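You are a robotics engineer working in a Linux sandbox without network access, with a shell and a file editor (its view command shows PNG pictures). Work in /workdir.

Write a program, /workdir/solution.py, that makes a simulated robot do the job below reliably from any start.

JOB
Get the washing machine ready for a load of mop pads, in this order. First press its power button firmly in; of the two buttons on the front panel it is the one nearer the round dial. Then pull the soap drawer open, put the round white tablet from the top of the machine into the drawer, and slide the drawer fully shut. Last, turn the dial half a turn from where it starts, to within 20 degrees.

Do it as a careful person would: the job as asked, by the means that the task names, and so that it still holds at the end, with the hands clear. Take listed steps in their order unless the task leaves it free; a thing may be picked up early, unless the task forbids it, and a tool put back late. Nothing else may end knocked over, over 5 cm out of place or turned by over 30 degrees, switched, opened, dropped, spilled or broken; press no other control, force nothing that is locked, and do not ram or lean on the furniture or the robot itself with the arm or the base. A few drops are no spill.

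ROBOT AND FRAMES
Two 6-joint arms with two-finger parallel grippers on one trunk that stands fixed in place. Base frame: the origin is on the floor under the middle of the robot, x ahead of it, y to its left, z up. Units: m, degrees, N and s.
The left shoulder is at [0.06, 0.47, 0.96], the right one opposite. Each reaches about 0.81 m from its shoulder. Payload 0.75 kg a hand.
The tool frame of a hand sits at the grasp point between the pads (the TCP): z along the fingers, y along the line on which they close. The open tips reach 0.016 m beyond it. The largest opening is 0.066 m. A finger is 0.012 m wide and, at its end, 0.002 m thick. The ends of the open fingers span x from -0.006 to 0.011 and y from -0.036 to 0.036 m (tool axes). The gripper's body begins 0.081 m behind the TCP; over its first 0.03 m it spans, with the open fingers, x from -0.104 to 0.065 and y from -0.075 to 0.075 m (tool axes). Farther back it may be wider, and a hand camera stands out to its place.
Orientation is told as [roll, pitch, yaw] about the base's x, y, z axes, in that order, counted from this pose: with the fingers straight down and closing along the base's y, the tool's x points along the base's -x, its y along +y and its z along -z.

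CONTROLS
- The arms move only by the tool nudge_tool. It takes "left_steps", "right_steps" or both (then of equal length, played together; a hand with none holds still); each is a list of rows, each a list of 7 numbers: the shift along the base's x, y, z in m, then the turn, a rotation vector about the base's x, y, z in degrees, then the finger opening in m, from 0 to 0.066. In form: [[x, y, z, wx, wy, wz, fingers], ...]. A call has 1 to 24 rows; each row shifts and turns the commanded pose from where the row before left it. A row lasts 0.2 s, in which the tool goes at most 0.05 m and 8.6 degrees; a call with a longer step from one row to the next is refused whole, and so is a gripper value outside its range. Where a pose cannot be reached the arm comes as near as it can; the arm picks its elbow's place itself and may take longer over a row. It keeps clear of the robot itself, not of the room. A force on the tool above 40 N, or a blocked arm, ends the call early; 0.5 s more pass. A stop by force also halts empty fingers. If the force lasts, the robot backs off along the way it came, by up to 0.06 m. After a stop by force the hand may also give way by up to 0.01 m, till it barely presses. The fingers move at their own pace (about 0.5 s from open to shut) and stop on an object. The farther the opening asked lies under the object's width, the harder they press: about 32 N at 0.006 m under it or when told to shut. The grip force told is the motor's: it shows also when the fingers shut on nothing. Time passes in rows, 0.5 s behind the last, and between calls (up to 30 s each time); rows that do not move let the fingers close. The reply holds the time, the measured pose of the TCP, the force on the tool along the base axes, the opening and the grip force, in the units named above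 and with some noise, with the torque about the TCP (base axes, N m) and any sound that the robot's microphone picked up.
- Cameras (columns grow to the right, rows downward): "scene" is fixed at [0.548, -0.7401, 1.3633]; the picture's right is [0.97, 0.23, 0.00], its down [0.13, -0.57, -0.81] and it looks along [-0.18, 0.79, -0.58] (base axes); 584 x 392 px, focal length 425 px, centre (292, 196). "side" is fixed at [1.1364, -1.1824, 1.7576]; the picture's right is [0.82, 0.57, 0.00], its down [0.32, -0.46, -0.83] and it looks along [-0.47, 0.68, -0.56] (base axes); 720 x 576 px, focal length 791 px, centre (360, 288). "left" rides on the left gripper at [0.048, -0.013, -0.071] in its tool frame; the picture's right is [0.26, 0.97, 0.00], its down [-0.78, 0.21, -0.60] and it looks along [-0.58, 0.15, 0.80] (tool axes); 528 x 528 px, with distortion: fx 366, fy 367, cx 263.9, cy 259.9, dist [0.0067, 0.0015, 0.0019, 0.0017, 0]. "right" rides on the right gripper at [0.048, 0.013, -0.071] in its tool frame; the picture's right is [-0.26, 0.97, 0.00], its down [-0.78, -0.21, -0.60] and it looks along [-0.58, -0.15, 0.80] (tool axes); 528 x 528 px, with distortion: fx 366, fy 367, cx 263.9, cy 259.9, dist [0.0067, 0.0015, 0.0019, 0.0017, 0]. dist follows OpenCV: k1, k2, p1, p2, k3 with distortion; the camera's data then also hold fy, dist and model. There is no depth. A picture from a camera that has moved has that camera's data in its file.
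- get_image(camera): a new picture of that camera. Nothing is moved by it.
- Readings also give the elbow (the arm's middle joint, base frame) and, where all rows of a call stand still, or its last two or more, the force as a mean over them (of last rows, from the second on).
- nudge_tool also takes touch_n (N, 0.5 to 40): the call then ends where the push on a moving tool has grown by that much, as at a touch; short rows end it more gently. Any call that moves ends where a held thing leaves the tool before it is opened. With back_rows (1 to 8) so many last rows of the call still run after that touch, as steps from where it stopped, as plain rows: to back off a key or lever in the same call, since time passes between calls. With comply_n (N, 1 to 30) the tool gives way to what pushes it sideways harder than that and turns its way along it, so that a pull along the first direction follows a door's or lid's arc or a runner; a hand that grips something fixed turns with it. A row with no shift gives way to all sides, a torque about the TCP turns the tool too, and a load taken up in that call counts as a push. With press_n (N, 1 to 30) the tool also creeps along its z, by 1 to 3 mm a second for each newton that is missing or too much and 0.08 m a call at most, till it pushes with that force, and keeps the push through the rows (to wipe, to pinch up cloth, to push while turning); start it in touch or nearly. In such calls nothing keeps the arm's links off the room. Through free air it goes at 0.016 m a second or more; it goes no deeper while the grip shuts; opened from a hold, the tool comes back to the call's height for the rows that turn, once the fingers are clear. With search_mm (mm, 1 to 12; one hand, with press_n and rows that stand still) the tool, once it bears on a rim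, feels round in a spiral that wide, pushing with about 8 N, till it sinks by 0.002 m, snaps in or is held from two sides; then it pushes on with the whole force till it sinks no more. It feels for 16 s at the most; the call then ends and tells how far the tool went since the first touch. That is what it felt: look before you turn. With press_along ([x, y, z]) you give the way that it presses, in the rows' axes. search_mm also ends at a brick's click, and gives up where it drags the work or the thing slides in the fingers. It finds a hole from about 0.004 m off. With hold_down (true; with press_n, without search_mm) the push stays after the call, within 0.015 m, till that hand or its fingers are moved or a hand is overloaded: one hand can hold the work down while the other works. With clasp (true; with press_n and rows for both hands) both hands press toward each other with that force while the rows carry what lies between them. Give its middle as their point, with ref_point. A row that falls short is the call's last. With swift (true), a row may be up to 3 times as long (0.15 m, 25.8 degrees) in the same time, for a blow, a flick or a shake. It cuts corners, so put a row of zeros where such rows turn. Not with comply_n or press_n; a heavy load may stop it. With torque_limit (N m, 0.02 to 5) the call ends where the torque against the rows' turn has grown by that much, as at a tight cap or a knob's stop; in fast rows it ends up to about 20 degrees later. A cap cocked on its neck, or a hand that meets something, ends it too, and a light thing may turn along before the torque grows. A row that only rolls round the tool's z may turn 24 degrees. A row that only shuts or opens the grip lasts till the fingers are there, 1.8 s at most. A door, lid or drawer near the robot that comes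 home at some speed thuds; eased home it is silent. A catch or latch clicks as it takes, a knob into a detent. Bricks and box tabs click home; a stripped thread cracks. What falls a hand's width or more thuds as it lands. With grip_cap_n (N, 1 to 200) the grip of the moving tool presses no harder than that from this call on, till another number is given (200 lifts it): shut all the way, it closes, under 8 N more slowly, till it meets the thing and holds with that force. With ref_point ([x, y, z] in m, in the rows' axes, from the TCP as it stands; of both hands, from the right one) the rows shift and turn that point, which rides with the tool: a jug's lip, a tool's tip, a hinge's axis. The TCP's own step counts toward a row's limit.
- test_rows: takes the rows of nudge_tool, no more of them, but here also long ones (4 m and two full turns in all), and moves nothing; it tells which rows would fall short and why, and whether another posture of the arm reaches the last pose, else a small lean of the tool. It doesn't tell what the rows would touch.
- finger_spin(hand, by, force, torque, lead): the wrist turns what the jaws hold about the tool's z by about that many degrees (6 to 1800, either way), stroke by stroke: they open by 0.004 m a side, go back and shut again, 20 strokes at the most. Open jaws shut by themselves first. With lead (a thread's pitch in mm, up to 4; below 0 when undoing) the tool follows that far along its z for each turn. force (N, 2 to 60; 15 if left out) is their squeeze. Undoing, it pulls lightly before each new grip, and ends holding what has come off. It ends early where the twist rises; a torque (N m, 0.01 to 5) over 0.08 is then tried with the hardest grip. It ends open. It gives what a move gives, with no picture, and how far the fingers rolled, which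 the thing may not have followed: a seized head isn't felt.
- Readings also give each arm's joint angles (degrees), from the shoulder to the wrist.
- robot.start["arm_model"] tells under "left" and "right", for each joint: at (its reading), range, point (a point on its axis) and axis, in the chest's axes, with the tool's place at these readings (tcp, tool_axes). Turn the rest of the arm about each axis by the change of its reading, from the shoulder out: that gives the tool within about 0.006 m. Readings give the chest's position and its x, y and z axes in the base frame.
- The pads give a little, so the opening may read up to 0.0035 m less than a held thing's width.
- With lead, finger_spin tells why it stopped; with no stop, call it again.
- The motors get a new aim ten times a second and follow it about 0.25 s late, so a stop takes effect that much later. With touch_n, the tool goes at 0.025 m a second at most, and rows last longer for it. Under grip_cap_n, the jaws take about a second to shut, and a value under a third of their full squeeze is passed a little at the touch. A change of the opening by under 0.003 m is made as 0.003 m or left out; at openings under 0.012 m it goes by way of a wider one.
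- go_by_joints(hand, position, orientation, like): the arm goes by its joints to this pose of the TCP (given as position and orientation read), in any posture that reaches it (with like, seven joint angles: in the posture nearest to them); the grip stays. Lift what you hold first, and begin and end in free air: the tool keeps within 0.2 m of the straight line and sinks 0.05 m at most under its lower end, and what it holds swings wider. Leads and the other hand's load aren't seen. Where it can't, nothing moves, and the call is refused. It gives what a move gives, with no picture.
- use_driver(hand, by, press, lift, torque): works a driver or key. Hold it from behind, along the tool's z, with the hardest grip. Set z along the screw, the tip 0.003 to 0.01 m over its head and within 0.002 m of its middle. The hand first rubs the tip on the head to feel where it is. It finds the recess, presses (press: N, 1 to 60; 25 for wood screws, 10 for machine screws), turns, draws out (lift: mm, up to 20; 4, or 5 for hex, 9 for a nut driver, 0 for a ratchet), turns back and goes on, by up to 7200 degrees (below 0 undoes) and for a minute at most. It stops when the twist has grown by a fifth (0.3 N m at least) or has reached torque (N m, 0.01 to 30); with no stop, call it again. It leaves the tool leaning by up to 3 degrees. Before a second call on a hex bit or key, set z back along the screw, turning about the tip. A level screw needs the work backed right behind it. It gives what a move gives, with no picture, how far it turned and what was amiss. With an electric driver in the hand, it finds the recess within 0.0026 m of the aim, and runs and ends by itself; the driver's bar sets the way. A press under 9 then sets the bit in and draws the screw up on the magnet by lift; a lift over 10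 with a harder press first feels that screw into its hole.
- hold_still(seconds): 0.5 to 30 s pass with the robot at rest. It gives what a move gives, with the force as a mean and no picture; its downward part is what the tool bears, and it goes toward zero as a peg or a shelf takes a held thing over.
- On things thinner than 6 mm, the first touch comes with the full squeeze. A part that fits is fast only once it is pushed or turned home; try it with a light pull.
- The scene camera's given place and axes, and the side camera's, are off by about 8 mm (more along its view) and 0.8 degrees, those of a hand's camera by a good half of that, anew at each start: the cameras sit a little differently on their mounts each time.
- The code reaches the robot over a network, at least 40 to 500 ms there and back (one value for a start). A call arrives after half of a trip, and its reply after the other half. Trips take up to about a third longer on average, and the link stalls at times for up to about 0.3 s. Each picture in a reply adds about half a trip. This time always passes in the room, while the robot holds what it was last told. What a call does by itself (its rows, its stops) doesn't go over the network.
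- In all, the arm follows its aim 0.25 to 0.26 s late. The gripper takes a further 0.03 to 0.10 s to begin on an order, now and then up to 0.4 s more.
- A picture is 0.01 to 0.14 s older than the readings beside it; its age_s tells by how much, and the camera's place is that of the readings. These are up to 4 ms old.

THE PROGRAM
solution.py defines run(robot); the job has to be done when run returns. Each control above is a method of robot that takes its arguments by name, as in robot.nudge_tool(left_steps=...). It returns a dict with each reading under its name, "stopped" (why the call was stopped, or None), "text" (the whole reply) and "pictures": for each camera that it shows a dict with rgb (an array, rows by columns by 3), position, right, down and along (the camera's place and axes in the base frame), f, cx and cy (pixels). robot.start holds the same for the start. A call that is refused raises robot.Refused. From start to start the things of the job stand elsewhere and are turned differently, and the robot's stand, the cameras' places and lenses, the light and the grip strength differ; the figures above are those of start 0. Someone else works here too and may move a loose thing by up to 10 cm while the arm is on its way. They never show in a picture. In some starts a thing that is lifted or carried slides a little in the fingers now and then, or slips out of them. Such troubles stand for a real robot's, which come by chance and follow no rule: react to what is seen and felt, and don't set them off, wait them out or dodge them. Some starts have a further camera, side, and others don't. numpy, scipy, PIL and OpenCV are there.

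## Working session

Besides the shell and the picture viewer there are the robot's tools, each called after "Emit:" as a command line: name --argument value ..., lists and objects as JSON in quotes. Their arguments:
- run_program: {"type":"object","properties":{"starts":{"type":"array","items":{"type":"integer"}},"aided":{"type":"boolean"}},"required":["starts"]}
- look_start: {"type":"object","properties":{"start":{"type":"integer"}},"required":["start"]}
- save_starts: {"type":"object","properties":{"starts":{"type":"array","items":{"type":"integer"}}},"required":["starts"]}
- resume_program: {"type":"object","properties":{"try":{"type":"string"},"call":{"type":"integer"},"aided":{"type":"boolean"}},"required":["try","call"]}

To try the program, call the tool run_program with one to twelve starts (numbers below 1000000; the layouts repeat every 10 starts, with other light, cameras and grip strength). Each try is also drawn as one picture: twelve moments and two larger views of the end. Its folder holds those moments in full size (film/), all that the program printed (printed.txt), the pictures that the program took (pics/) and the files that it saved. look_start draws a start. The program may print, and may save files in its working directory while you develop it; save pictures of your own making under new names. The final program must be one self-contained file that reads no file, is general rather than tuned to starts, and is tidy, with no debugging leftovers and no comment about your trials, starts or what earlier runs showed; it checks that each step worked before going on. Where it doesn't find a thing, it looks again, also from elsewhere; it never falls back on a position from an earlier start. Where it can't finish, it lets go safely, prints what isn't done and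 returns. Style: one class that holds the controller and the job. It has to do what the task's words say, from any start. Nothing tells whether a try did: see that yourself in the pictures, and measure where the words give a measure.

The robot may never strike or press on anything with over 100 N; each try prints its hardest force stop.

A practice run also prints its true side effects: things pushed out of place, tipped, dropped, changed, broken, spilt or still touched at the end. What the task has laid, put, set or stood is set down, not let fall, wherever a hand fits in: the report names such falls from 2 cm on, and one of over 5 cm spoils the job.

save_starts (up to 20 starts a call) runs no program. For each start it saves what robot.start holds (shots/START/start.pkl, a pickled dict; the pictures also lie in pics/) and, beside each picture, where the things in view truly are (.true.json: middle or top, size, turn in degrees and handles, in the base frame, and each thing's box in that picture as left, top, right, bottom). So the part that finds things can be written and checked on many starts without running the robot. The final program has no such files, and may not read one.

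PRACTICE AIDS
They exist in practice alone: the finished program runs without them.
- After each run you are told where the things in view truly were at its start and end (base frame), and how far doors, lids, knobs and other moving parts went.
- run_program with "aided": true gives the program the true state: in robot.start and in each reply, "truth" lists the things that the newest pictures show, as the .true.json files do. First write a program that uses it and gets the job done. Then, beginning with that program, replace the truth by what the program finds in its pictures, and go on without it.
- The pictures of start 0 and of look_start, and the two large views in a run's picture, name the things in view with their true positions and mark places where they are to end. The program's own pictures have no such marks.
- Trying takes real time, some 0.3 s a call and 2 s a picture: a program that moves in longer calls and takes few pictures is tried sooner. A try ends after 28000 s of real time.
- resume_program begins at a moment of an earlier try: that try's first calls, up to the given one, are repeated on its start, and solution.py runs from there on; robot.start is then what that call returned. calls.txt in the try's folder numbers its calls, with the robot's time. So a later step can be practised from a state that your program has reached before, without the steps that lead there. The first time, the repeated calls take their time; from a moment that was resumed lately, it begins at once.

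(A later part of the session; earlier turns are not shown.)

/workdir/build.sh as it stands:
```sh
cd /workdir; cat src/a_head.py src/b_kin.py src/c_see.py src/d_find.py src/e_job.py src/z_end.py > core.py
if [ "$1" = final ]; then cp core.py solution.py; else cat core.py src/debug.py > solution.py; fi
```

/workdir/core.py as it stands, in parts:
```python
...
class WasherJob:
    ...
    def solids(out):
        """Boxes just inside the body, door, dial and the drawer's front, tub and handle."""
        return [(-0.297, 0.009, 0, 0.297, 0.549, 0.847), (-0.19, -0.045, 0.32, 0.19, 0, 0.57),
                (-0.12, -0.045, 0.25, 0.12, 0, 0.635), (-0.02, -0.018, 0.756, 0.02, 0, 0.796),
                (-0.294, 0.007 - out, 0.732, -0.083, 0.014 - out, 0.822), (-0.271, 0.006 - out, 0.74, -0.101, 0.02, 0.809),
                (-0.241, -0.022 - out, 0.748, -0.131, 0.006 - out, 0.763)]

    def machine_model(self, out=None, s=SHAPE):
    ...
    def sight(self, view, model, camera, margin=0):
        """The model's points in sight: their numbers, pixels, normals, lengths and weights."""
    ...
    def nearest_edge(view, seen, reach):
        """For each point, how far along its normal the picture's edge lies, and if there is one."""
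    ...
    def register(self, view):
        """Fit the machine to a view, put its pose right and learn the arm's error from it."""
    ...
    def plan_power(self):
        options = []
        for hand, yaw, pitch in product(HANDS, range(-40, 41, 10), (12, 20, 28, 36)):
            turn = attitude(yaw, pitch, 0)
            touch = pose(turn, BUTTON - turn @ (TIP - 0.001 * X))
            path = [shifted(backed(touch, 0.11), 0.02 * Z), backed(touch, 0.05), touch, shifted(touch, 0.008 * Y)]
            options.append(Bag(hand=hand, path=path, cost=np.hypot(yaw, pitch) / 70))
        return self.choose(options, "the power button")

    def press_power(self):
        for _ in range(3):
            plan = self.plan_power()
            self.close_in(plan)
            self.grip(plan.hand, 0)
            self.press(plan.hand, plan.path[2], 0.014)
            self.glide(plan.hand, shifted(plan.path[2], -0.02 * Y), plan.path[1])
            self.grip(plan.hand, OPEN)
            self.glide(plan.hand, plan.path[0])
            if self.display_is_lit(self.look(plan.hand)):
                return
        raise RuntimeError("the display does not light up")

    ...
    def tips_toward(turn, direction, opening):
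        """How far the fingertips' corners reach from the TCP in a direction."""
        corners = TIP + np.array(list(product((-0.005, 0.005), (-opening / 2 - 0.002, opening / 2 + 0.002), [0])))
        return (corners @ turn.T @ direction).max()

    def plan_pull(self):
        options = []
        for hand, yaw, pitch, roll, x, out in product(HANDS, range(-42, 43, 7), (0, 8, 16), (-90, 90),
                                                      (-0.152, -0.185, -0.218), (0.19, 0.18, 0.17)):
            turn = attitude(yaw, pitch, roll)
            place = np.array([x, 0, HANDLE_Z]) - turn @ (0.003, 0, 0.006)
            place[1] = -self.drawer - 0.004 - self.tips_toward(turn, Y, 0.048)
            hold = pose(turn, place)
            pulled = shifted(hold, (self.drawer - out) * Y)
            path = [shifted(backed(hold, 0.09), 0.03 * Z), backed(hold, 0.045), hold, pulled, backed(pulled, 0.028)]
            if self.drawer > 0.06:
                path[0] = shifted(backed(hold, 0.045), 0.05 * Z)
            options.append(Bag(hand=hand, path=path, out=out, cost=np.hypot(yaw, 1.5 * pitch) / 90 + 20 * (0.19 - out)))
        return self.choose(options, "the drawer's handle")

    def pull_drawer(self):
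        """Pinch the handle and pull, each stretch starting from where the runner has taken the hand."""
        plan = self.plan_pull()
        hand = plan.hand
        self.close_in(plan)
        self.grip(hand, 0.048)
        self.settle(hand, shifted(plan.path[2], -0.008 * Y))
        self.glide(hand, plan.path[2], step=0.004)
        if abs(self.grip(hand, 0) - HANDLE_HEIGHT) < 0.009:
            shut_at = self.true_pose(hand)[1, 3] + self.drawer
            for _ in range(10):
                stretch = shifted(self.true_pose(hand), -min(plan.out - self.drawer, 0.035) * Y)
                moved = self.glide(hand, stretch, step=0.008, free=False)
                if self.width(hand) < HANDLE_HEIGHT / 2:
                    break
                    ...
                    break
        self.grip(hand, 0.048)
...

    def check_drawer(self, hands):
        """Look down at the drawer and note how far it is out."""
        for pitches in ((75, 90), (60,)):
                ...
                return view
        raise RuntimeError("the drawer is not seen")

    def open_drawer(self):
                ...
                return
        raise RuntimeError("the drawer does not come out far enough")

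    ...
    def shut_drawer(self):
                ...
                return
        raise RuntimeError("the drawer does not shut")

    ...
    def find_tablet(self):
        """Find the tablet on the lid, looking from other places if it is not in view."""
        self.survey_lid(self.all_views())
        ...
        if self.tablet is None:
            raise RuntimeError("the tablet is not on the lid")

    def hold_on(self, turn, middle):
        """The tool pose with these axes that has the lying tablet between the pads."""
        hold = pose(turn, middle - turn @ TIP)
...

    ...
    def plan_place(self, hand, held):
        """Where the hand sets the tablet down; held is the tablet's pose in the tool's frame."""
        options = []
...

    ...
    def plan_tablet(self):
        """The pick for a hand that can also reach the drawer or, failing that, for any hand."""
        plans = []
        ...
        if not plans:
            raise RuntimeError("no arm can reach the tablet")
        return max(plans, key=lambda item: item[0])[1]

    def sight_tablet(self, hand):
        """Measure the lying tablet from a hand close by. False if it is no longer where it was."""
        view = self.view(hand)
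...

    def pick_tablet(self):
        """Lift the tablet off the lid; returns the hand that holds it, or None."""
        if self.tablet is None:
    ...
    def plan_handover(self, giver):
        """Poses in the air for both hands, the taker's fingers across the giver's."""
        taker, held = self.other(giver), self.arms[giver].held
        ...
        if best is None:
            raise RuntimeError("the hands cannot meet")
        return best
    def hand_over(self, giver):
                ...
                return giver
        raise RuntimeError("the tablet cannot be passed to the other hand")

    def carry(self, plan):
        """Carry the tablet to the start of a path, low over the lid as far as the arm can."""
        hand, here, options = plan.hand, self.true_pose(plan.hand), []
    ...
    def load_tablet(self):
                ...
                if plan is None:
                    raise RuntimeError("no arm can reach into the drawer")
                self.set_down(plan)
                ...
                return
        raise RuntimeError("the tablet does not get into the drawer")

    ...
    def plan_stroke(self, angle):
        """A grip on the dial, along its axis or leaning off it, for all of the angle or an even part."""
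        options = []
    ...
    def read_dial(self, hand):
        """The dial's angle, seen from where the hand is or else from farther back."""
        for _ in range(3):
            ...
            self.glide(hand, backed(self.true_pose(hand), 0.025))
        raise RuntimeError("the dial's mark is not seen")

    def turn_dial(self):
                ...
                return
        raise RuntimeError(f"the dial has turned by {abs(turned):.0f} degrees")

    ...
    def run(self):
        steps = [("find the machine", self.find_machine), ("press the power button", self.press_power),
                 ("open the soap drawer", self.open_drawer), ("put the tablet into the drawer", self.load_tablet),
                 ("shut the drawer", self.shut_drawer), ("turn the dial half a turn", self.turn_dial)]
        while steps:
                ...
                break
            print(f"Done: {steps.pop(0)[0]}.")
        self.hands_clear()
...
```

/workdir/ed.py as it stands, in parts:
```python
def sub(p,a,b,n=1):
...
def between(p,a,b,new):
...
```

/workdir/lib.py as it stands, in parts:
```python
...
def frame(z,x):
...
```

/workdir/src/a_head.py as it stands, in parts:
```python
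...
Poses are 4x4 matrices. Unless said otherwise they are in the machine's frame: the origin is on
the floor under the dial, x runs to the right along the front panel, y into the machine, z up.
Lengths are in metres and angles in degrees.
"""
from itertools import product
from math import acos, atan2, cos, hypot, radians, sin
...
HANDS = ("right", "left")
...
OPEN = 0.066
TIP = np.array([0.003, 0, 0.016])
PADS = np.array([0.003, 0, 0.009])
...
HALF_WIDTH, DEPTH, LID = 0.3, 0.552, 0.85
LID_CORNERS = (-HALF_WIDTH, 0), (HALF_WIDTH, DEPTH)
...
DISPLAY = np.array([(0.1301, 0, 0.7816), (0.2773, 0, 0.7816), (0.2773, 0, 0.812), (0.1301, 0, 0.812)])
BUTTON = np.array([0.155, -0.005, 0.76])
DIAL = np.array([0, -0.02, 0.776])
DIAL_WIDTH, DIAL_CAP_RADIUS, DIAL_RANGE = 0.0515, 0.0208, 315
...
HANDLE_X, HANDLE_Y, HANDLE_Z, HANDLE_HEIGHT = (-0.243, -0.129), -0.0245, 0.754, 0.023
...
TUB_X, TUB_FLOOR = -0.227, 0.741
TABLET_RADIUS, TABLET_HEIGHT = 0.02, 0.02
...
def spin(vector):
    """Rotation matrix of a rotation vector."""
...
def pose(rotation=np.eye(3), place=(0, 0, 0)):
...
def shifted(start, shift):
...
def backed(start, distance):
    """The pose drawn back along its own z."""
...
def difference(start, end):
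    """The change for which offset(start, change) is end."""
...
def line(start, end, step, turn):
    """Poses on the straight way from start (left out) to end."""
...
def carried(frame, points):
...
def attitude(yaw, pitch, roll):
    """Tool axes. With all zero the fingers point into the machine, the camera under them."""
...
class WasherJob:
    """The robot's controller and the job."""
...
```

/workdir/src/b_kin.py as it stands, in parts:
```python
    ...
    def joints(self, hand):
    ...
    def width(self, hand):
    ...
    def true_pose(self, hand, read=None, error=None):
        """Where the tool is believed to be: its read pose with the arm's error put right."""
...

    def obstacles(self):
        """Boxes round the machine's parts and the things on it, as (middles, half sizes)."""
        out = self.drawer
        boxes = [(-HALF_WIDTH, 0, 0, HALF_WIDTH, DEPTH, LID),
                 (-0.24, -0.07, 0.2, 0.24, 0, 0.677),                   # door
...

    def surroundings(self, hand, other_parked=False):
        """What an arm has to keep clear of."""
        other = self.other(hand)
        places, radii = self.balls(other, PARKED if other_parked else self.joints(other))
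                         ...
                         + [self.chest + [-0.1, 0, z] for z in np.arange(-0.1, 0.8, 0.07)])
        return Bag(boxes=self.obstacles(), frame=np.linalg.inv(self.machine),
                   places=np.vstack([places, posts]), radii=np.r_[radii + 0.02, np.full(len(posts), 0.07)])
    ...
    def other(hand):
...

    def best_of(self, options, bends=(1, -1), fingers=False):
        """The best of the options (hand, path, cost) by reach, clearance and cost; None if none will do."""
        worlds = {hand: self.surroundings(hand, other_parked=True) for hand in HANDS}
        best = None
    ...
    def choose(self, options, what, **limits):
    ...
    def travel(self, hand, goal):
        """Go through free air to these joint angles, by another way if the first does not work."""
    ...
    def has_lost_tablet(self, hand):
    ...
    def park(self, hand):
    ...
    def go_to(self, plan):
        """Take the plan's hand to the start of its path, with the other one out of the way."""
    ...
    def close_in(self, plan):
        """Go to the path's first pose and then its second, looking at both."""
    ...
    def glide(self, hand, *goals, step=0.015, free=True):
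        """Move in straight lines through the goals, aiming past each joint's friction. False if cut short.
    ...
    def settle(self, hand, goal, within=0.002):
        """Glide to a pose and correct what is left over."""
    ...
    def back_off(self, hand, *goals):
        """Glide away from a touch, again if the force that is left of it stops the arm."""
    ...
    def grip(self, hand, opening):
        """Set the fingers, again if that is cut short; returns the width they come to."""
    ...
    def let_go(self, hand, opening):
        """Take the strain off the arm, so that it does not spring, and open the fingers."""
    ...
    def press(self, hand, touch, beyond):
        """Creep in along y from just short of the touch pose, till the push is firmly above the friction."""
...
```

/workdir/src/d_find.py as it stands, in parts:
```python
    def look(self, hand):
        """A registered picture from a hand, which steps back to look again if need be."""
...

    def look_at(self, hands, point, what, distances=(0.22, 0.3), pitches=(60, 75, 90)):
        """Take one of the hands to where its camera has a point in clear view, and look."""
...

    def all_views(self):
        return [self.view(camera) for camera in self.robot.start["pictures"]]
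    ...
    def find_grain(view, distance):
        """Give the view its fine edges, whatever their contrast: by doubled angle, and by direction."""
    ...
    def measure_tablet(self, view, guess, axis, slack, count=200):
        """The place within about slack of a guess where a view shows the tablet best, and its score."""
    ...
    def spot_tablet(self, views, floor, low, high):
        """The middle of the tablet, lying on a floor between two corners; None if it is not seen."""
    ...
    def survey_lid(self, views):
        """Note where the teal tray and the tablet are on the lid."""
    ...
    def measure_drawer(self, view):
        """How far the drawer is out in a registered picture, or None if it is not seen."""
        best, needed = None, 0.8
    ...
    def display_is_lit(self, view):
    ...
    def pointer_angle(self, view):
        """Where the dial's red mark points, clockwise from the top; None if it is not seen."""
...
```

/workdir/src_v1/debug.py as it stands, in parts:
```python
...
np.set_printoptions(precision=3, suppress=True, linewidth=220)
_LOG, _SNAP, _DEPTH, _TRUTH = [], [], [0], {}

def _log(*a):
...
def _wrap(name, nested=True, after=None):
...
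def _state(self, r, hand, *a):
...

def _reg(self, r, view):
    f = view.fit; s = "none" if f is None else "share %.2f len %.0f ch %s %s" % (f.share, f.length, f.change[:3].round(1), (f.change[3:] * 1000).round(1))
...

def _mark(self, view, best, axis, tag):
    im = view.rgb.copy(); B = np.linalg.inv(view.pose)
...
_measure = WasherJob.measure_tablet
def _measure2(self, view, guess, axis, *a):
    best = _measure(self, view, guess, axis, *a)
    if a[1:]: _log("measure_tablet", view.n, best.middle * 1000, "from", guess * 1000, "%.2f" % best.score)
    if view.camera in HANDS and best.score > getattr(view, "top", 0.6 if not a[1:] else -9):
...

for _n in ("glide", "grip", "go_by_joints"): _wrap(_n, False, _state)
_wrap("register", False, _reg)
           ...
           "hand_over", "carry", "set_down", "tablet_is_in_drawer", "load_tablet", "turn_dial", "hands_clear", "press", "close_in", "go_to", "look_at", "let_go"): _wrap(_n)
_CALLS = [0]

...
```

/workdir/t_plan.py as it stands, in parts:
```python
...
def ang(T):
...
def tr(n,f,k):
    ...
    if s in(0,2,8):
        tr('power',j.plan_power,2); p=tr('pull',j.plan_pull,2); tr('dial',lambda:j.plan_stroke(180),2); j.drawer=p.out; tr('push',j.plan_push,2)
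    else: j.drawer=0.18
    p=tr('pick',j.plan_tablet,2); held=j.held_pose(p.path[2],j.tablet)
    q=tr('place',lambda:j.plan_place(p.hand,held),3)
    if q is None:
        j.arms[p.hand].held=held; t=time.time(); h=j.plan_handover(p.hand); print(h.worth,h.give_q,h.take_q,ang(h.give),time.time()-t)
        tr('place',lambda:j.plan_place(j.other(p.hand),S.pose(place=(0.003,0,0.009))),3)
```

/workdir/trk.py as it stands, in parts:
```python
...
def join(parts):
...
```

```bash
cd /workdir; cat > src/e_job.py <<'E'
    # ---- The power button ----

    def plan_power(self):
        options = []
        for hand, yaw, pitch in product(HANDS, range(-40, 41, 10), (12, 20, 28, 36)):
            turn = attitude(yaw, pitch, 0)
            touch = pose(turn, BUTTON - turn @ (TIP - 0.001 * X))
            path = [shifted(backed(touch, 0.11), 0.02 * Z), backed(touch, 0.05), touch, shifted(touch, 0.008 * Y)]
            options.append(Bag(hand=hand, path=path, cost=hypot(yaw, pitch) / 70))
        return self.choose(options, "the power button")

    def press_power(self):
        """Press the button with the shut fingers' tips, till the display is seen to be lit."""
        for _ in range(3):
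            plan = self.plan_power()
            hand = plan.hand
            self.close_in(plan)
            self.grip(hand, 0)
            self.press(hand, plan.path[2], 0.014)
            self.back_off(hand, shifted(plan.path[2], -0.02 * Y), plan.path[1])
            self.grip(hand, OPEN)
            self.glide(hand, plan.path[0])
            if self.display_is_lit(self.look(hand)):
                return
            if self.display_is_lit(self.look_at(hand, DISPLAY.mean(0), "the display", pitches=(15, 30, 45))):
                return
        raise RuntimeError("the display does not light up")

    # ---- The drawer ----

    @staticmethod
    def tips_toward(turn, direction, opening):
        """How far the fingertips' corners reach from the TCP in a direction."""
        corners = TIP + np.array(list(product((-0.005, 0.005), (-opening / 2 - 0.002, opening / 2 + 0.002), [0])))
        return (corners @ turn.T @ direction).max()

    def plan_pull(self):
        options = []
        for hand, yaw, pitch, roll, x, out in product(HANDS, range(-42, 43, 7), (0, 8, 16), (-90, 90),
                                                      (-0.152, -0.185, -0.218), (0.19, 0.18, 0.17)):
            turn = attitude(yaw, pitch, roll)
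            place = np.array([x, 0, HANDLE_Z]) - turn @ (0.003, 0, 0.006)
            place[1] = -self.drawer - 0.005 - self.tips_toward(turn, Y, 0.048)
            hold = pose(turn, place)
            pulled = shifted(hold, (self.drawer - out) * Y)
            path = [shifted(backed(hold, 0.09), 0.03 * Z), backed(hold, 0.045), hold, pulled, backed(pulled, 0.028)]
            if self.drawer > 0.06:
                path[0] = shifted(backed(hold, 0.045), 0.05 * Z)
            options.append(Bag(hand=hand, path=path, out=out, cost=hypot(yaw, 1.5 * pitch) / 90 + 20 * (0.19 - out)))
        return self.choose(options, "the drawer's handle")

    def pull_drawer(self, plan):
        """Pinch the handle and pull, each stretch starting from where the runner has taken the hand."""
        hand = plan.hand
        self.close_in(plan)
        self.grip(hand, 0.048)
        self.settle(hand, shifted(plan.path[2], -0.008 * Y))
        self.glide(hand, plan.path[2], step=0.004)
        if abs(self.grip(hand, 0) - HANDLE_HEIGHT) < 0.009:
            shut_at = self.true_pose(hand)[1, 3] + self.drawer
            for _ in range(10):
                stretch = shifted(self.true_pose(hand), -min(plan.out - self.drawer, 0.035) * Y)
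                moved = self.glide(hand, stretch, step=0.008, free=False)
                if self.width(hand) < HANDLE_HEIGHT / 2:
                    break
                self.drawer = max(0, shut_at - self.true_pose(hand)[1, 3])
                if not moved or self.drawer > plan.out - 0.004:
                    break
        self.let_go(hand, 0.048)
        self.back_off(hand, backed(self.true_pose(hand), 0.028))

    def check_drawer(self, hand):
        """Look down at the drawer and note how far it is out."""
        for pitches in ((75, 90), (60,), (45, 100)):
            point = np.array([-0.19, -self.drawer / 2 - 0.01, 0.8])
            out = self.measure_drawer(self.look_at(hand, point, "the drawer", pitches=pitches))
            if out is not None:
                self.drawer = out
                return
        raise RuntimeError("the drawer is not seen")

    def open_drawer(self):
        for _ in range(3):
            plan = self.plan_pull()
            self.pull_drawer(plan)
            self.check_drawer(plan.hand)
            if self.drawer > 0.16:
                return
        raise RuntimeError("the drawer does not come out far enough")

    def plan_push(self, out):
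        options = []
        for hand, yaw, pitch, x in product(HANDS, range(-40, 41, 10), (15, 25, 35, 45), (-0.12, -0.185, -0.25)):
            turn = attitude(yaw, pitch, 0)
            place = np.array([x, 0, 0.797]) - turn @ TIP
            place[1] = -self.tips_toward(turn, Y, 0)
            home = pose(turn, place)
            ready = shifted(home, -(out + 0.02) * Y)
            path = [shifted(ready, 0.05 * Z - 0.02 * Y), ready, home, shifted(home, 0.008 * Y)]
            options.append(Bag(hand=hand, path=path, cost=hypot(yaw, pitch) / 100 + abs(x + 0.185)))
        return self.choose(options, "the drawer's front", out=0)

    def shut_drawer(self):
        """Ease the drawer home with the shut fingers' tips, till it is seen to be flush."""
        for _ in range(3):
            plan = self.plan_push(self.drawer)
            hand, home = plan.hand, plan.path[2]
            self.go_to(plan)
            self.look(hand)
            self.grip(hand, 0)
            self.settle(hand, plan.path[1], 0.004)
            if self.glide(hand, shifted(home, -0.015 * Y), step=0.007, free=False):
                self.press(hand, home, 0.016)
            self.drawer = max(0, home[1, 3] - self.true_pose(hand)[1, 3])
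            self.back_off(hand, shifted(self.true_pose(hand), -0.05 * Y))
            self.check_drawer(hand)
            if self.drawer < 0.005:
                self.drawer = 0.0
                return
        raise RuntimeError("the drawer does not shut")

    # ---- The tablet ----

    def find_tablet(self):
        """Find the tablet on the lid, looking from other places if it is not in view."""
        self.survey_lid(self.all_views())
        for hand, x in (("right", 0.15), ("left", -0.15), ("right", -0.1), ("left", 0.1)):
            if self.tablet is not None:
                return
            with suppress(RuntimeError):
                self.look_at(hand, np.array([x, 0.12, LID]), "the lid", (0.25, 0.35, 0.45), (60, 75))
            self.survey_lid(self.all_views())
        if self.tablet is None:
            raise RuntimeError("the tablet is not on the lid")

    def hold_on(self, turn, middle):
        """The tool pose with these axes that has the lying tablet between the pads."""
        hold = pose(turn, middle - turn @ TIP)
        gap = hold[2, 3] - self.tips_toward(turn, -Z, 0) - (middle[2] - TABLET_HEIGHT / 2)
        return backed(hold, (gap - 0.0035) / turn[2, 2])

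    def from_tray(self, places):
        """How far places are outside the tray's rim; below zero if inside."""
        if self.tray is None:
            return np.ones(len(places))
        return np.maximum(self.tray[0] - places[:, :2], places[:, :2] - self.tray[1]).max(1)

    def plan_pick(self, hand, middle):
        options = []
        fingers = np.array([(0, y, z) for y in (-0.04, 0.04) for z in (0.016, -0.002, -0.02)])
        for yaw, pitch in product(range(-180, 180, 15), (90, 80, 70, 62, 55, 49, 43, 37, 30, 22)):
            hold = self.hold_on(attitude(yaw, pitch, 0), middle)
            gap = np.abs(self.from_tray(carried(hold, fingers))).min()
            path = [shifted(backed(hold, 0.05), 0.035 * Z), backed(hold, 0.04), hold, shifted(hold, 0.035 * Z)]
            options.append(Bag(hand=hand, path=path, cost=(90 - pitch) / 100 + 40 * max(0, 0.015 - gap)))
        return self.best_of(options, bends=(1,)) or self.best_of(options, bends=(-1,))

    def plan_place(self, hand, held):
        """Where the hand sets the tablet down; held is the tablet's pose in the tool's frame."""
        options = []
        for side, twist, lean, nod in product((-90, 90), (0, -8, 8), range(-32, 33, 8), (0, 5)):
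            turn = spin(nod * X) @ spin(twist * Z) @ attitude(side, 90 - lean, 0)
            tilt = acos(min(1, abs((turn @ held[:3, 2])[2])))
            height = TABLET_RADIUS * sin(tilt) + TABLET_HEIGHT / 2 * cos(tilt) + 0.003
            middle = np.array([TUB_X + 0.015 * turn[0, 2], -self.drawer / 2, TUB_FLOOR + height])
            down = pose(turn, middle - turn @ held[:3, 3])
            mouth = backed(down, 0.035)
            path = [shifted(mouth, 0.09 * Z), shifted(mouth, 0.035 * Z), mouth, down]
            cost = tilt / 2 + (lean / 45) ** 2 + abs(twist) / 80 + nod / 50
            options.append(Bag(hand=hand, path=path, cost=cost))
        return self.best_of(options)

    def held_pose(self, tool):
        """The lying tablet's pose in the frame of a tool that grips it, and so centres it."""
        held = np.linalg.inv(tool) @ pose(place=self.tablet)
        held[1, 3] = 0
        return held

    def plan_tablet(self):
        """The pick for a hand that can also reach the drawer or, failing that, for any hand."""
        def worth(pick):
            place = self.plan_place(pick.hand, self.held_pose(pick.path[2]))
            return min(pick.worth, place.worth) if place else pick.worth - 1.5

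        plan = max(filter(None, (self.plan_pick(hand, self.tablet) for hand in HANDS)), key=worth, default=None)
        if plan is None:
            raise RuntimeError("no arm can reach the tablet")
        return plan

    def sight_tablet(self, hand):
        """Measure the lying tablet from a hand close by. False if it is no longer where it was."""
        view = self.view(hand)
        self.register(view)
        before, self.tablet = self.tablet, self.spot_tablet([view], LID, *LID_CORNERS)
        return self.tablet is not None and np.linalg.norm(self.tablet - before) < 0.02

    def pick_tablet(self):
        """Lift the tablet off the lid; returns the hand that holds it, or None."""
        if self.tablet is None:
            self.find_tablet()
        plan = self.plan_tablet()
        hand, turn = plan.hand, plan.path[2][:3, :3]
        self.go_to(plan)
        for distance in (0.05, 0.01):
            if not self.sight_tablet(hand):
                break
            self.settle(hand, backed(self.hold_on(turn, self.tablet), distance))
        else:
            hold = self.hold_on(turn, self.tablet)
            self.glide(hand, hold, step=0.004)
            gripped = abs(self.grip(hand, 0) - 2 * TABLET_RADIUS) < 0.006
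            held, self.tablet = self.held_pose(self.true_pose(hand)), None
            if gripped:
                self.arms[hand].held = held
                self.back_off(hand, shifted(hold, 0.035 * Z))
                return hand
            self.let_go(hand, OPEN)
        self.back_off(hand, plan.path[0])
        return None

    def plan_handover(self, giver):
        """Poses in the air for both hands, the taker's fingers across the giver's."""
        taker, held = self.other(giver), self.arms[giver].held
        side, from_base, plans = 1 if giver == "right" else -1, np.linalg.inv(self.machine), []
        for x, y, yaw, pitch, roll, give_bend in product((0.4, 0.47), (-0.06, 0.06), (10, 25, 40), (-20, 0, 20),
                                                         range(0, 360, 45), (1, -1)):
            give = from_base @ pose(attitude(90 - side * (90 + yaw), pitch, roll), (x, y, LID + 0.19))
            give_ease, give_q = self.ease(giver, [give, backed(give, 0.06)], give_bend)
            if give_ease < 0.8:
                continue
            tablet = give @ held
            axis, across = tablet[:3, 2] * -np.sign(held[2, 2]), give[:3, 1]
            for way, bend in product((1, -1), (1, -1)):
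                turn = np.column_stack([way * across, way * np.cross(axis, across), axis])
                take = pose(turn, tablet[:3, 3] - turn @ PADS)
                ease, q = self.ease(taker, [backed(take, 0.1), take], bend)
                if ease > 0.3:
                    worth = min(ease, give_ease) - (abs(give_q[0, 4]) + abs(q[0, 4])) / 1000
                    plans.append(Bag(give_q=give_q[0], take_q=q[0], turn=turn, worth=worth))
        if not plans:
            raise RuntimeError("the hands cannot meet")
        return max(plans, key=lambda plan: plan.worth)

    def hand_over(self, giver):
        """Pass the tablet to the other hand; returns the hand that had it last."""
        taker, plan = self.other(giver), self.plan_handover(giver)
        self.grip(taker, OPEN)
        self.travel(giver, plan.give_q)
        if not self.has_lost_tablet(giver):
            self.travel(taker, plan.take_q)
        tablet = self.true_pose(giver) @ self.arms[giver].held
        middle = tablet[:3, 3]
        for _ in range(3):
            for distance, slack in ((0.05, 0.01), (0.025, 0.003)):
                if self.has_lost_tablet(giver):
                    return giver
                view = self.view(taker)
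                self.find_grain(view, 0.1)
                seen = self.measure_tablet(view, middle, tablet[:3, 2], np.full(3, slack), 1000)
                if seen.score < 0.55:
                    break
                middle = seen.middle
                take = pose(plan.turn, middle - plan.turn @ PADS)
                self.settle(taker, backed(take, distance))
            else:
                self.glide(taker, take, step=0.005)
                if abs(self.grip(taker, 0) - 2 * TABLET_RADIUS) < 0.006:
                    self.arms[taker].held = pose(place=PADS)
                    self.let_go(giver, OPEN)
                    self.back_off(giver, backed(self.true_pose(giver), 0.06))
                    return taker
                self.let_go(taker, OPEN)
            self.back_off(taker, backed(self.true_pose(taker), 0.03))
        raise RuntimeError("the tablet cannot be passed to the other hand")

    def carry(self, plan):
        """Carry the tablet to the start of a path, low over the lid as far as the arm can."""
        hand, here, options = plan.hand, self.true_pose(plan.hand), []
        if here[1, 3] > 0 and np.sign(self.joints(hand)[4]) == plan.bend:
            for yaw, pitch, x in product(range(-180, 180, 15), (80, 65, 55, 45), (TUB_X, -0.16)):
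                via = pose(attitude(yaw, pitch, 0), (x, 0.03, max(here[2, 3], LID + 0.05)))
                turning = sum(np.linalg.norm(difference(via, end)[:3]) for end in (here, plan.path[0]))
                path = [here] + line(here, via, 0.1, 30) + line(via, plan.path[0], 0.06, 30)
                options.append(Bag(hand=hand, path=path, cost=turning / 400 + x - TUB_X))
        low = self.best_of(options, bends=(plan.bend,))
        self.park(self.other(hand))
        if not (low and self.glide(hand, *low.path[1:])) and not self.has_lost_tablet(hand):
            self.travel(hand, plan.q[0])

    def set_down(self, hand):
        """Lower the tablet into the drawer and let go of it there, unless it is lost on the way."""
        plan = self.plan_place(hand, self.arms[hand].held)
        if plan is None:
            raise RuntimeError("no arm can reach into the drawer")
        self.carry(plan)
        for goal in plan.path[1:3]:
            if self.has_lost_tablet(hand):
                return
            self.register(self.view(hand))
            self.settle(hand, goal, 0.003)
        self.glide(hand, plan.path[3], step=0.004)
        self.let_go(hand, 2 * TABLET_RADIUS + 0.009)
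        self.back_off(hand, *plan.path[2::-1])

    def tablet_is_in_drawer(self, hand):
        low, high = np.array([TUB_X - 0.035, 0.03 - self.drawer]), np.array([TUB_X + 0.035, 0.17 - self.drawer])
        for distances, pitches in (((0.2, 0.26), (90, 100)), ((0.23, 0.3), (80, 105))):
            view = self.look_at(hand, np.r_[(low + high) / 2, TUB_FLOOR], "the drawer", distances, pitches)
            if self.spot_tablet([view], TUB_FLOOR, low, high) is not None:
                return True
        return False

    def load_tablet(self):
        """Bring the tablet to the drawer, picking it up anew if it is moved or slips."""
        self.tablet = None
        for _ in range(8):
            hand = self.pick_tablet()
            if hand is None:
                continue
            if not self.has_lost_tablet(hand) and self.plan_place(hand, self.arms[hand].held) is None:
                hand = self.hand_over(hand)
            if not self.has_lost_tablet(hand):
                self.set_down(hand)
            if self.has_lost_tablet(hand):
                self.arms[hand].held = None
                self.survey_lid(self.all_views())
            if self.tablet is None and self.tablet_is_in_drawer(hand):
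                return
        raise RuntimeError("the tablet does not get into the drawer")

    def put_back(self, hand):
        """Lay the held tablet on a free place of the lid."""
        spots = np.array([(x, 0.04, LID + TABLET_HEIGHT / 2 + 0.002) for x in np.linspace(-0.25, 0.25, 7)])
        plans = [self.plan_pick(hand, spot) for spot in spots[self.from_tray(spots) > 0.03]]
        plan = max(filter(None, plans), key=lambda plan: plan.worth, default=None)
        if plan is None:
            raise RuntimeError("there is nowhere to lay the tablet down")
        self.go_to(plan)
        self.register(self.view(hand))
        self.settle(hand, plan.path[3], 0.003)
        self.glide(hand, plan.path[2], step=0.003)
        self.let_go(hand, OPEN)
        self.back_off(hand, plan.path[3], plan.path[0])

    # ---- The dial ----

    @staticmethod
    def round_dial(start, angle):
        """The pose turned clockwise about the dial's axis."""
        return pose(place=DIAL) @ pose(spin(angle * Y)) @ pose(place=-DIAL) @ start

    def plan_stroke(self, angle):
        """A grip on the dial, along its axis or leaning off it, for all of the angle or an even part."""
        options = []
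        for hand, lean, roll, parts in product(HANDS, (0, -10, 10, -18, 18, -25, 25, -31, 31, -37, 37),
                                               range(0, 360, 15), (1, 2, 3, 4, 6)):
            turn = attitude(0, lean, 0)
            place = DIAL - turn @ (0.003 * abs(lean) / 37, 0, 0.008)
            place[1] = -0.0055 - self.tips_toward(turn, Y, OPEN)
            hold, stroke = self.round_dial(pose(turn, place), roll), angle / parts
            turning = [self.round_dial(hold, part) for part in np.linspace(0, stroke, int(abs(stroke) / 30) + 2)]
            path = [backed(hold, 0.09), backed(hold, 0.04), *turning, backed(turning[-1], 0.04)]
            if parts == 1 or abs(stroke) > 25:
                options.append(Bag(hand=hand, path=path, stroke=stroke, cost=abs(lean) / 60 + parts / 25))
        return self.choose(options, "the dial")

    def read_dial(self, hand):
        """The dial's angle, seen from where the hand is or else from farther back."""
        for _ in range(3):
            angle = self.pointer_angle(self.look(hand))
            if angle is not None:
                return angle
            self.glide(hand, backed(self.true_pose(hand), 0.025))
        raise RuntimeError("the dial's mark is not seen")

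    def turn_dial(self):
        """Turn the dial in as many strokes as it takes, reading its mark after each."""
        start, turned, wanted = None, 0, 180
        for _ in range(14):
            plan = self.plan_stroke(wanted - turned)
            hand = plan.hand
            self.close_in(plan)
            if start is None:
                start = self.read_dial(hand)
                if (start + 20) % 360 - 20 + wanted > DIAL_RANGE + 10:
                    wanted = -wanted
                    continue
            self.settle(hand, backed(plan.path[2], 0.008))
            self.glide(hand, plan.path[2], step=0.004)
            if abs(self.grip(hand, 0) - DIAL_WIDTH) < 0.006:
                hold = self.true_pose(hand)
                angles = np.linspace(0, plan.stroke, int(abs(plan.stroke) / 5) + 2)[1:]
                self.glide(hand, *(self.round_dial(hold, angle) for angle in angles), free=False)
            self.let_go(hand, OPEN)
            self.back_off(hand, backed(self.true_pose(hand), 0.04))
            expected = turned + plan.stroke / 2
            turned = expected + (self.read_dial(hand) - start - expected + 180) % 360 - 180
            if abs(wanted - turned) < 9:
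                return
        raise RuntimeError(f"the dial has turned by {abs(turned):.0f} degrees")

    # ---- The job ----

    def clear_hands(self):
        """Put down or let go of whatever is still held, and park both arms."""
        for hand, arm in self.arms.items():
            if arm.held is not None and not self.has_lost_tablet(hand):
                self.put_back(hand)
            elif arm.opening == 0 and self.width(hand) > 0.01:
                self.let_go(hand, min(OPEN, self.width(hand) + 0.025))
        for hand in HANDS:
            self.park(hand)

    def run(self):
        steps = [("find the machine", self.find_machine), ("press the power button", self.press_power),
                 ("open the soap drawer", self.open_drawer), ("put the tablet into the drawer", self.load_tablet),
                 ("shut the drawer", self.shut_drawer), ("turn the dial half a turn", self.turn_dial)]
        try:
            while steps:
                steps[0][1]()
                print(f"Done: {steps.pop(0)[0]}.")
        except Exception as trouble:
            print(f"Stopped: {trouble}. Not done: {', '.join(name for name, _ in steps)}.")
        try:
            self.clear_hands()
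        except Exception as trouble:
            print(f"The hands are not clear: {trouble}.")

E
cat > e2.py <<'E'
from ed import *
sub('a_head.py','from itertools import product','from contextlib import suppress\nfrom itertools import product')
sub('b_kin.py','''    def obstacles(self):
        """Boxes round the machine's parts and the things on it, as (middles, half sizes)."""
        out = self.drawer
''','''    def obstacles(self, out):
        """Boxes (middles, half sizes) round the machine, its drawer that far out, and the things on it."""
''')
sub('b_kin.py','''    def surroundings(self, hand, other_parked=False):
        """What an arm has to keep clear of."""
''','''    def surroundings(self, hand, other_parked=False, out=None):
        """What an arm has to keep clear of; out is the drawer's place, if not the present one."""
''')
sub('b_kin.py','boxes=self.obstacles(),','boxes=self.obstacles(self.drawer if out is None else out),')
sub('b_kin.py','def best_of(self, options, bends=(1, -1), fingers=False):','def best_of(self, options, bends=(1, -1), fingers=False, out=None):')
sub('b_kin.py','self.surroundings(hand, other_parked=True) for','self.surroundings(hand, True, out) for')
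between('d_find.py','    def look_at','    def all_views','''    def look_at(self, favourite, point, what, distances=(0.22, 0.3), pitches=(60, 75, 90)):
        """Take a hand, the favourite if it suits, to where its camera has a point in clear view, and look."""
        options = []
        for hand, yaw, pitch, distance in product(HANDS, range(-120, 121, 20), pitches, distances):
            turn = attitude(yaw, pitch, 0)
            place = point - turn @ [0.048 - 0.42 * distance, 0, distance - 0.071]
            if place[2] > LID + 0.06 or place[1] < -self.drawer - 0.08:
                cost = abs(yaw) / 300 + distance + 0.3 * (hand != favourite)
                options.append(Bag(hand=hand, path=[pose(turn, place)], cost=cost))
        plan = self.choose(options, f"a view of {what}", fingers=True)
        self.go_to(plan)
        return self.look(plan.hand)

''')
# debug hooks
between('debug.py','def _reg(','def _mark(','''_fit = WasherJob.fit
def _fit2(self, view, *a):
    view.fit = _fit(self, view, *a); return view.fit
WasherJob.fit = _fit2


def _reg(self, r, view):
    f = view.fit; s = "none" if f is None else "share %.2f len %.0f ch %s %s" % (f.share, f.length, f.change[:3].round(1), (f.change[3:] * 1000).round(1))
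    if view.camera in HANDS: s += " err %s %s" % (self.arms[view.camera].error[:6].round(1), (self.arms[view.camera].error[6:] * 1000).round(0))
    im = view.rgb.copy(); im[~view.free] = im[~view.free] * 0.7 + np.array([0, 0, 70])
    seen = self.sight(view, self.machine_model(), view.pose)
    good = self.nearest_edge(view, seen, 2)[1] if len(seen.which) else []
    for a, b in zip(good, seen.at): cv2.circle(im, tuple(int(round(q)) for q in b), 1, (0, 200, 0) if a else (255, 0, 0), -1)
    cv2.putText(im, "%s %s" % (view.n, r), (5, 20), 0, 0.6, (255, 255, 0), 2)
    cv2.imwrite("ov_%03d.jpg" % view.n, im[..., ::-1])
    return s


''')
sub('debug.py','''    best = _measure(self, view, guess, axis, *a)
''','''    best = _measure(self, view, guess, axis, *a); _VOTES.append((view.camera, round(float(best.score), 2), (best.middle * 1000).round(1)))
''')
sub('debug.py','_LOG, _SNAP, _DEPTH, _TRUTH = [], [], [0], {}','_LOG, _SNAP, _DEPTH, _TRUTH, _VOTES = [], [], [0], {}, []')
between('debug.py','for _n in ("glide"','_CALLS = [0]','''def _votes(*a):
    v = sorted(_VOTES, key=lambda v: -v[1])[:4]; _VOTES.clear(); return " ".join("%s %s %s;" % x for x in v)


for _n in ("glide", "grip"): _wrap(_n, False, _state)
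_wrap("go_by_joints", False, lambda s, r, hand, goal: _state(s, r, hand) + " dq%s" % (s.joints(hand) - goal).round(1))
_wrap("register", False, _reg)
_wrap("spot_tablet", False, _votes)
for _n in ("measure_drawer", "display_is_lit", "pointer_angle", "find_mount", "plan_power", "plan_pull", "plan_push", "plan_tablet", "plan_stroke"): _wrap(_n, False)
_wrap("fit_stand", False, lambda s, r, *a: "%s share %.2f worth %.1f" % (r.stand, r.share, r.worth))


def _trace(name):
    f = getattr(WasherJob, name)
    def g(self, *a):
        try: return f(self, *a)
        except Exception:
            _log(traceback.format_exc()); raise
    setattr(WasherJob, name, g)


for _n in ("find_machine", "press_power", "open_drawer", "load_tablet", "shut_drawer", "turn_dial", "clear_hands"): _trace(_n)
for _n in ("find_machine", "survey_lid", "press_power", "open_drawer", "pull_drawer", "check_drawer", "shut_drawer", "find_tablet", "sight_tablet", "pick_tablet",
           "hand_over", "carry", "set_down", "tablet_is_in_drawer", "load_tablet", "turn_dial", "clear_hands", "press", "close_in", "go_to", "look_at", "put_back"): _wrap(_n)
''')
E
python3 e2.py; sh build.sh; python3 -m pyflakes core.py 2>&1 | head; awk 'length>120{print FILENAME": "FNR": "length}' core.py; wc -l core.py
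python3 - <<'E'
import re
s=open('/workdir/t_plan.py').read()
s=s.replace("tr('push',j.plan_push,2)","tr('push',lambda:j.plan_push(j.drawer),2)").replace("j.held_pose(p.path[2],j.tablet)","j.held_pose(p.path[2])").replace("ang(h.give),","")
open('/workdir/t_plan.py','w').write(s)
E
python3 t_plan.py 0 1 2 3 4 5 6 7 8 9
```

```text
python3.13: No module named pyflakes
1457 core.py
0
   power right b1 ease 1.00 worth 0.83 yaw  -0 pitch 12 roll   0 p[ 0.155 -0.02   0.765] q[  10.   63.   80.  132.   49. -152.] {} 0.0s
   pull right b1 ease 1.00 worth 0.77 yaw  21 pitch -0 roll  90 p[-0.147 -0.021  0.754] q[ 39.  65.  95. 151.  72. -80.] {'out': 0.19} 0.1s
   dial right b-1 ease 1.00 worth 0.96 yaw  -0 pitch -0 roll-150 p[ 0.    -0.022  0.776] q[  28.   61.   97.  -19.  -69. -143.] {'stroke': 180.0} 0.3s
   push right b-1 ease 1.00 worth 0.69 yaw  -0 pitch 25 roll   0 p[-0.12  -0.015  0.806] q[ 45.  42. 105.  -0. -32.   0.] {} 0.0s
   pick left b1 ease 1.00 worth 0.90 yaw-135 pitch 80 roll   0 p[-0.212  0.117  0.871] q[ 36.  47.  54.   8.  74. -55.] {} 0.1s
   place left b1 ease 0.75 worth 0.67 yaw  90 pitch 90 roll   0 p[-0.23  -0.095  0.768] q[  61.   60.   47.    0.   72. -164.] {} 0.0s
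1
   pick right b1 ease 1.00 worth 0.59 yaw -30 pitch 49 roll   0 p[0.134 0.048 0.871] q[ 26.  54.  48. -11.  38.  17.] {} 0.0s
   place right b1 ease 1.00 worth 0.58 yaw -82 pitch 82 roll  -0 p[-0.224 -0.09   0.775] q[ 59.  48.  70.  -9.  63. 100.] {} 0.0s
2
   power right b1 ease 1.00 worth 0.68 yaw -10 pitch 20 roll   0 p[ 0.153 -0.019  0.767] q[  17.   63.   70.  142.   28. -152.] {} 0.0s
   pull right b-1 ease 1.00 worth 0.80 yaw  14 pitch  8 roll  90 p[-0.148 -0.024  0.755] q[ 42.  63.  88. -20. -54. 100.] {'out': 0.19} 0.1s
   dial right b-1 ease 1.00 worth 0.96 yaw  -0 pitch -0 roll-165 p[ 0.    -0.022  0.776] q[  30.   65.   84.  -18.  -60. -156.] {'stroke': 180.0} 0.3s
   push right b-1 ease 1.00 worth 0.79 yaw  -0 pitch 15 roll   0 p[-0.12  -0.016  0.804] q[ 45.  52.  93.  -0. -39.   0.] {} 0.0s
   pick right b1 ease 1.00 worth 0.59 yaw -30 pitch 49 roll   0 p[0.056 0.02  0.871] q[ 34.  55.  47. -19.  40.  29.] {} 0.0s
   place right b1 ease 1.00 worth 0.68 yaw  90 pitch 82 roll   0 p[-0.23  -0.095  0.775] q[ 53.  57.  52.   8.  70. -85.] {} 0.0s
3
   pick right b1 ease 1.00 worth 0.65 yaw -45 pitch 55 roll   0 p[0.074 0.037 0.871] q[ 34.  54.  46. -24.  52.  44.] {} 0.0s
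   place right b1 ease 0.98 worth 0.61 yaw  82 pitch 82 roll   0 p[-0.23  -0.09   0.774] q[ 54.  47.  73.   9.  58. -77.] {} 0.0s
4
   pick right b1 ease 1.00 worth 0.72 yaw -45 pitch 62 roll   0 p[0.017 0.021 0.871] q[ 38.  51.  50. -20.  58.  45.] {} 0.1s
   place right b1 ease 0.94 worth 0.63 yaw  82 pitch 82 roll   0 p[-0.23  -0.09   0.772] q[ 54.  47.  74.   9.  58. -78.] {} 0.0s
5
   pick left b1 ease 1.00 worth 0.72 yaw -90 pitch 62 roll   0 p[-0.146  0.148  0.871] q[ 31.  50.  51.   9.  52. -18.] {} 0.0s
   place left b1 ease 0.94 worth 0.63 yaw -82 pitch 82 roll  -0 p[-0.224 -0.09   0.772] q[56. 52. 64. -3. 57. 20.] {} 0.0s
6
   pick left b1 ease 1.00 worth 0.59 yaw -75 pitch 49 roll   0 p[-0.137  0.337  0.871] q[ 20.  55.  46.  11.  39. -16.] {} 0.0s
   place left b1 ease 1.00 worth 0.58 yaw -82 pitch 82 roll  -0 p[-0.224 -0.09   0.775] q[61. 54. 59. -4. 60. 26.] {} 0.0s
7
   pick right b1 ease 1.00 worth 0.65 yaw  15 pitch 55 roll   0 p[-0.256  0.067  0.871] q[56. 53. 47.  3. 44. -6.] {} 0.1s
   place right b1 ease 0.98 worth 0.61 yaw  82 pitch 82 roll   0 p[-0.23  -0.09   0.774] q[ 54.  47.  74.   9.  58. -78.] {} 0.0s
8
   power right b1 ease 1.00 worth 0.83 yaw  -0 pitch 12 roll   0 p[ 0.155 -0.02   0.765] q[  35.   62.   80. -133.   49.  153.] {} 0.0s
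   pull left b1 ease 1.00 worth 0.80 yaw -14 pitch  8 roll -90 p[-0.222 -0.024  0.755] q[  32.   65.   82. -157.   51. -103.] {'out': 0.19} 0.1s
   dial right b-1 ease 0.60 worth -0.16 yaw  17 pitch 26 roll  34 p[ 0.003 -0.02   0.781] q[ 42.  66.  55.  85. -22. -38.] {'stroke': 30.0} 0.6s
   push left b1 ease 1.00 worth 0.85 yaw  -0 pitch 15 roll   0 p[-0.185 -0.016  0.804] q[  40.   61.   70. -116.   43.  136.] {} 0.0s
   pick right b1 ease 1.00 worth 0.65 yaw  -0 pitch 55 roll   0 p[0.17  0.022 0.871] q[ 26.  54.  46. -20.  49.  35.] {} 0.0s
   place NONE
0.9167041084199966 [ 42.625   6.056 112.551 107.934  22.085  17.733] [ 31.424  18.288 103.68  101.956  61.211 104.629] 0.16081786155700684
   place left b1 ease 0.74 worth 0.64 yaw -90 pitch 82 roll   0 p[-0.223 -0.095  0.766] q[ 27.  60.  48.   8.  68. -65.] {} 0.0s
9
   pick left b1 ease 1.00 worth 0.80 yaw-120 pitch 70 roll   0 p[-0.19   0.175  0.871] q[ 29.  48.  53.  16.  65. -50.] {} 0.0s
   place left b1 ease 0.78 worth 0.64 yaw -90 pitch 82 roll   0 p[-0.223 -0.09   0.769] q[61. 54. 59. -3. 59. 17.] {} 0.0s
```

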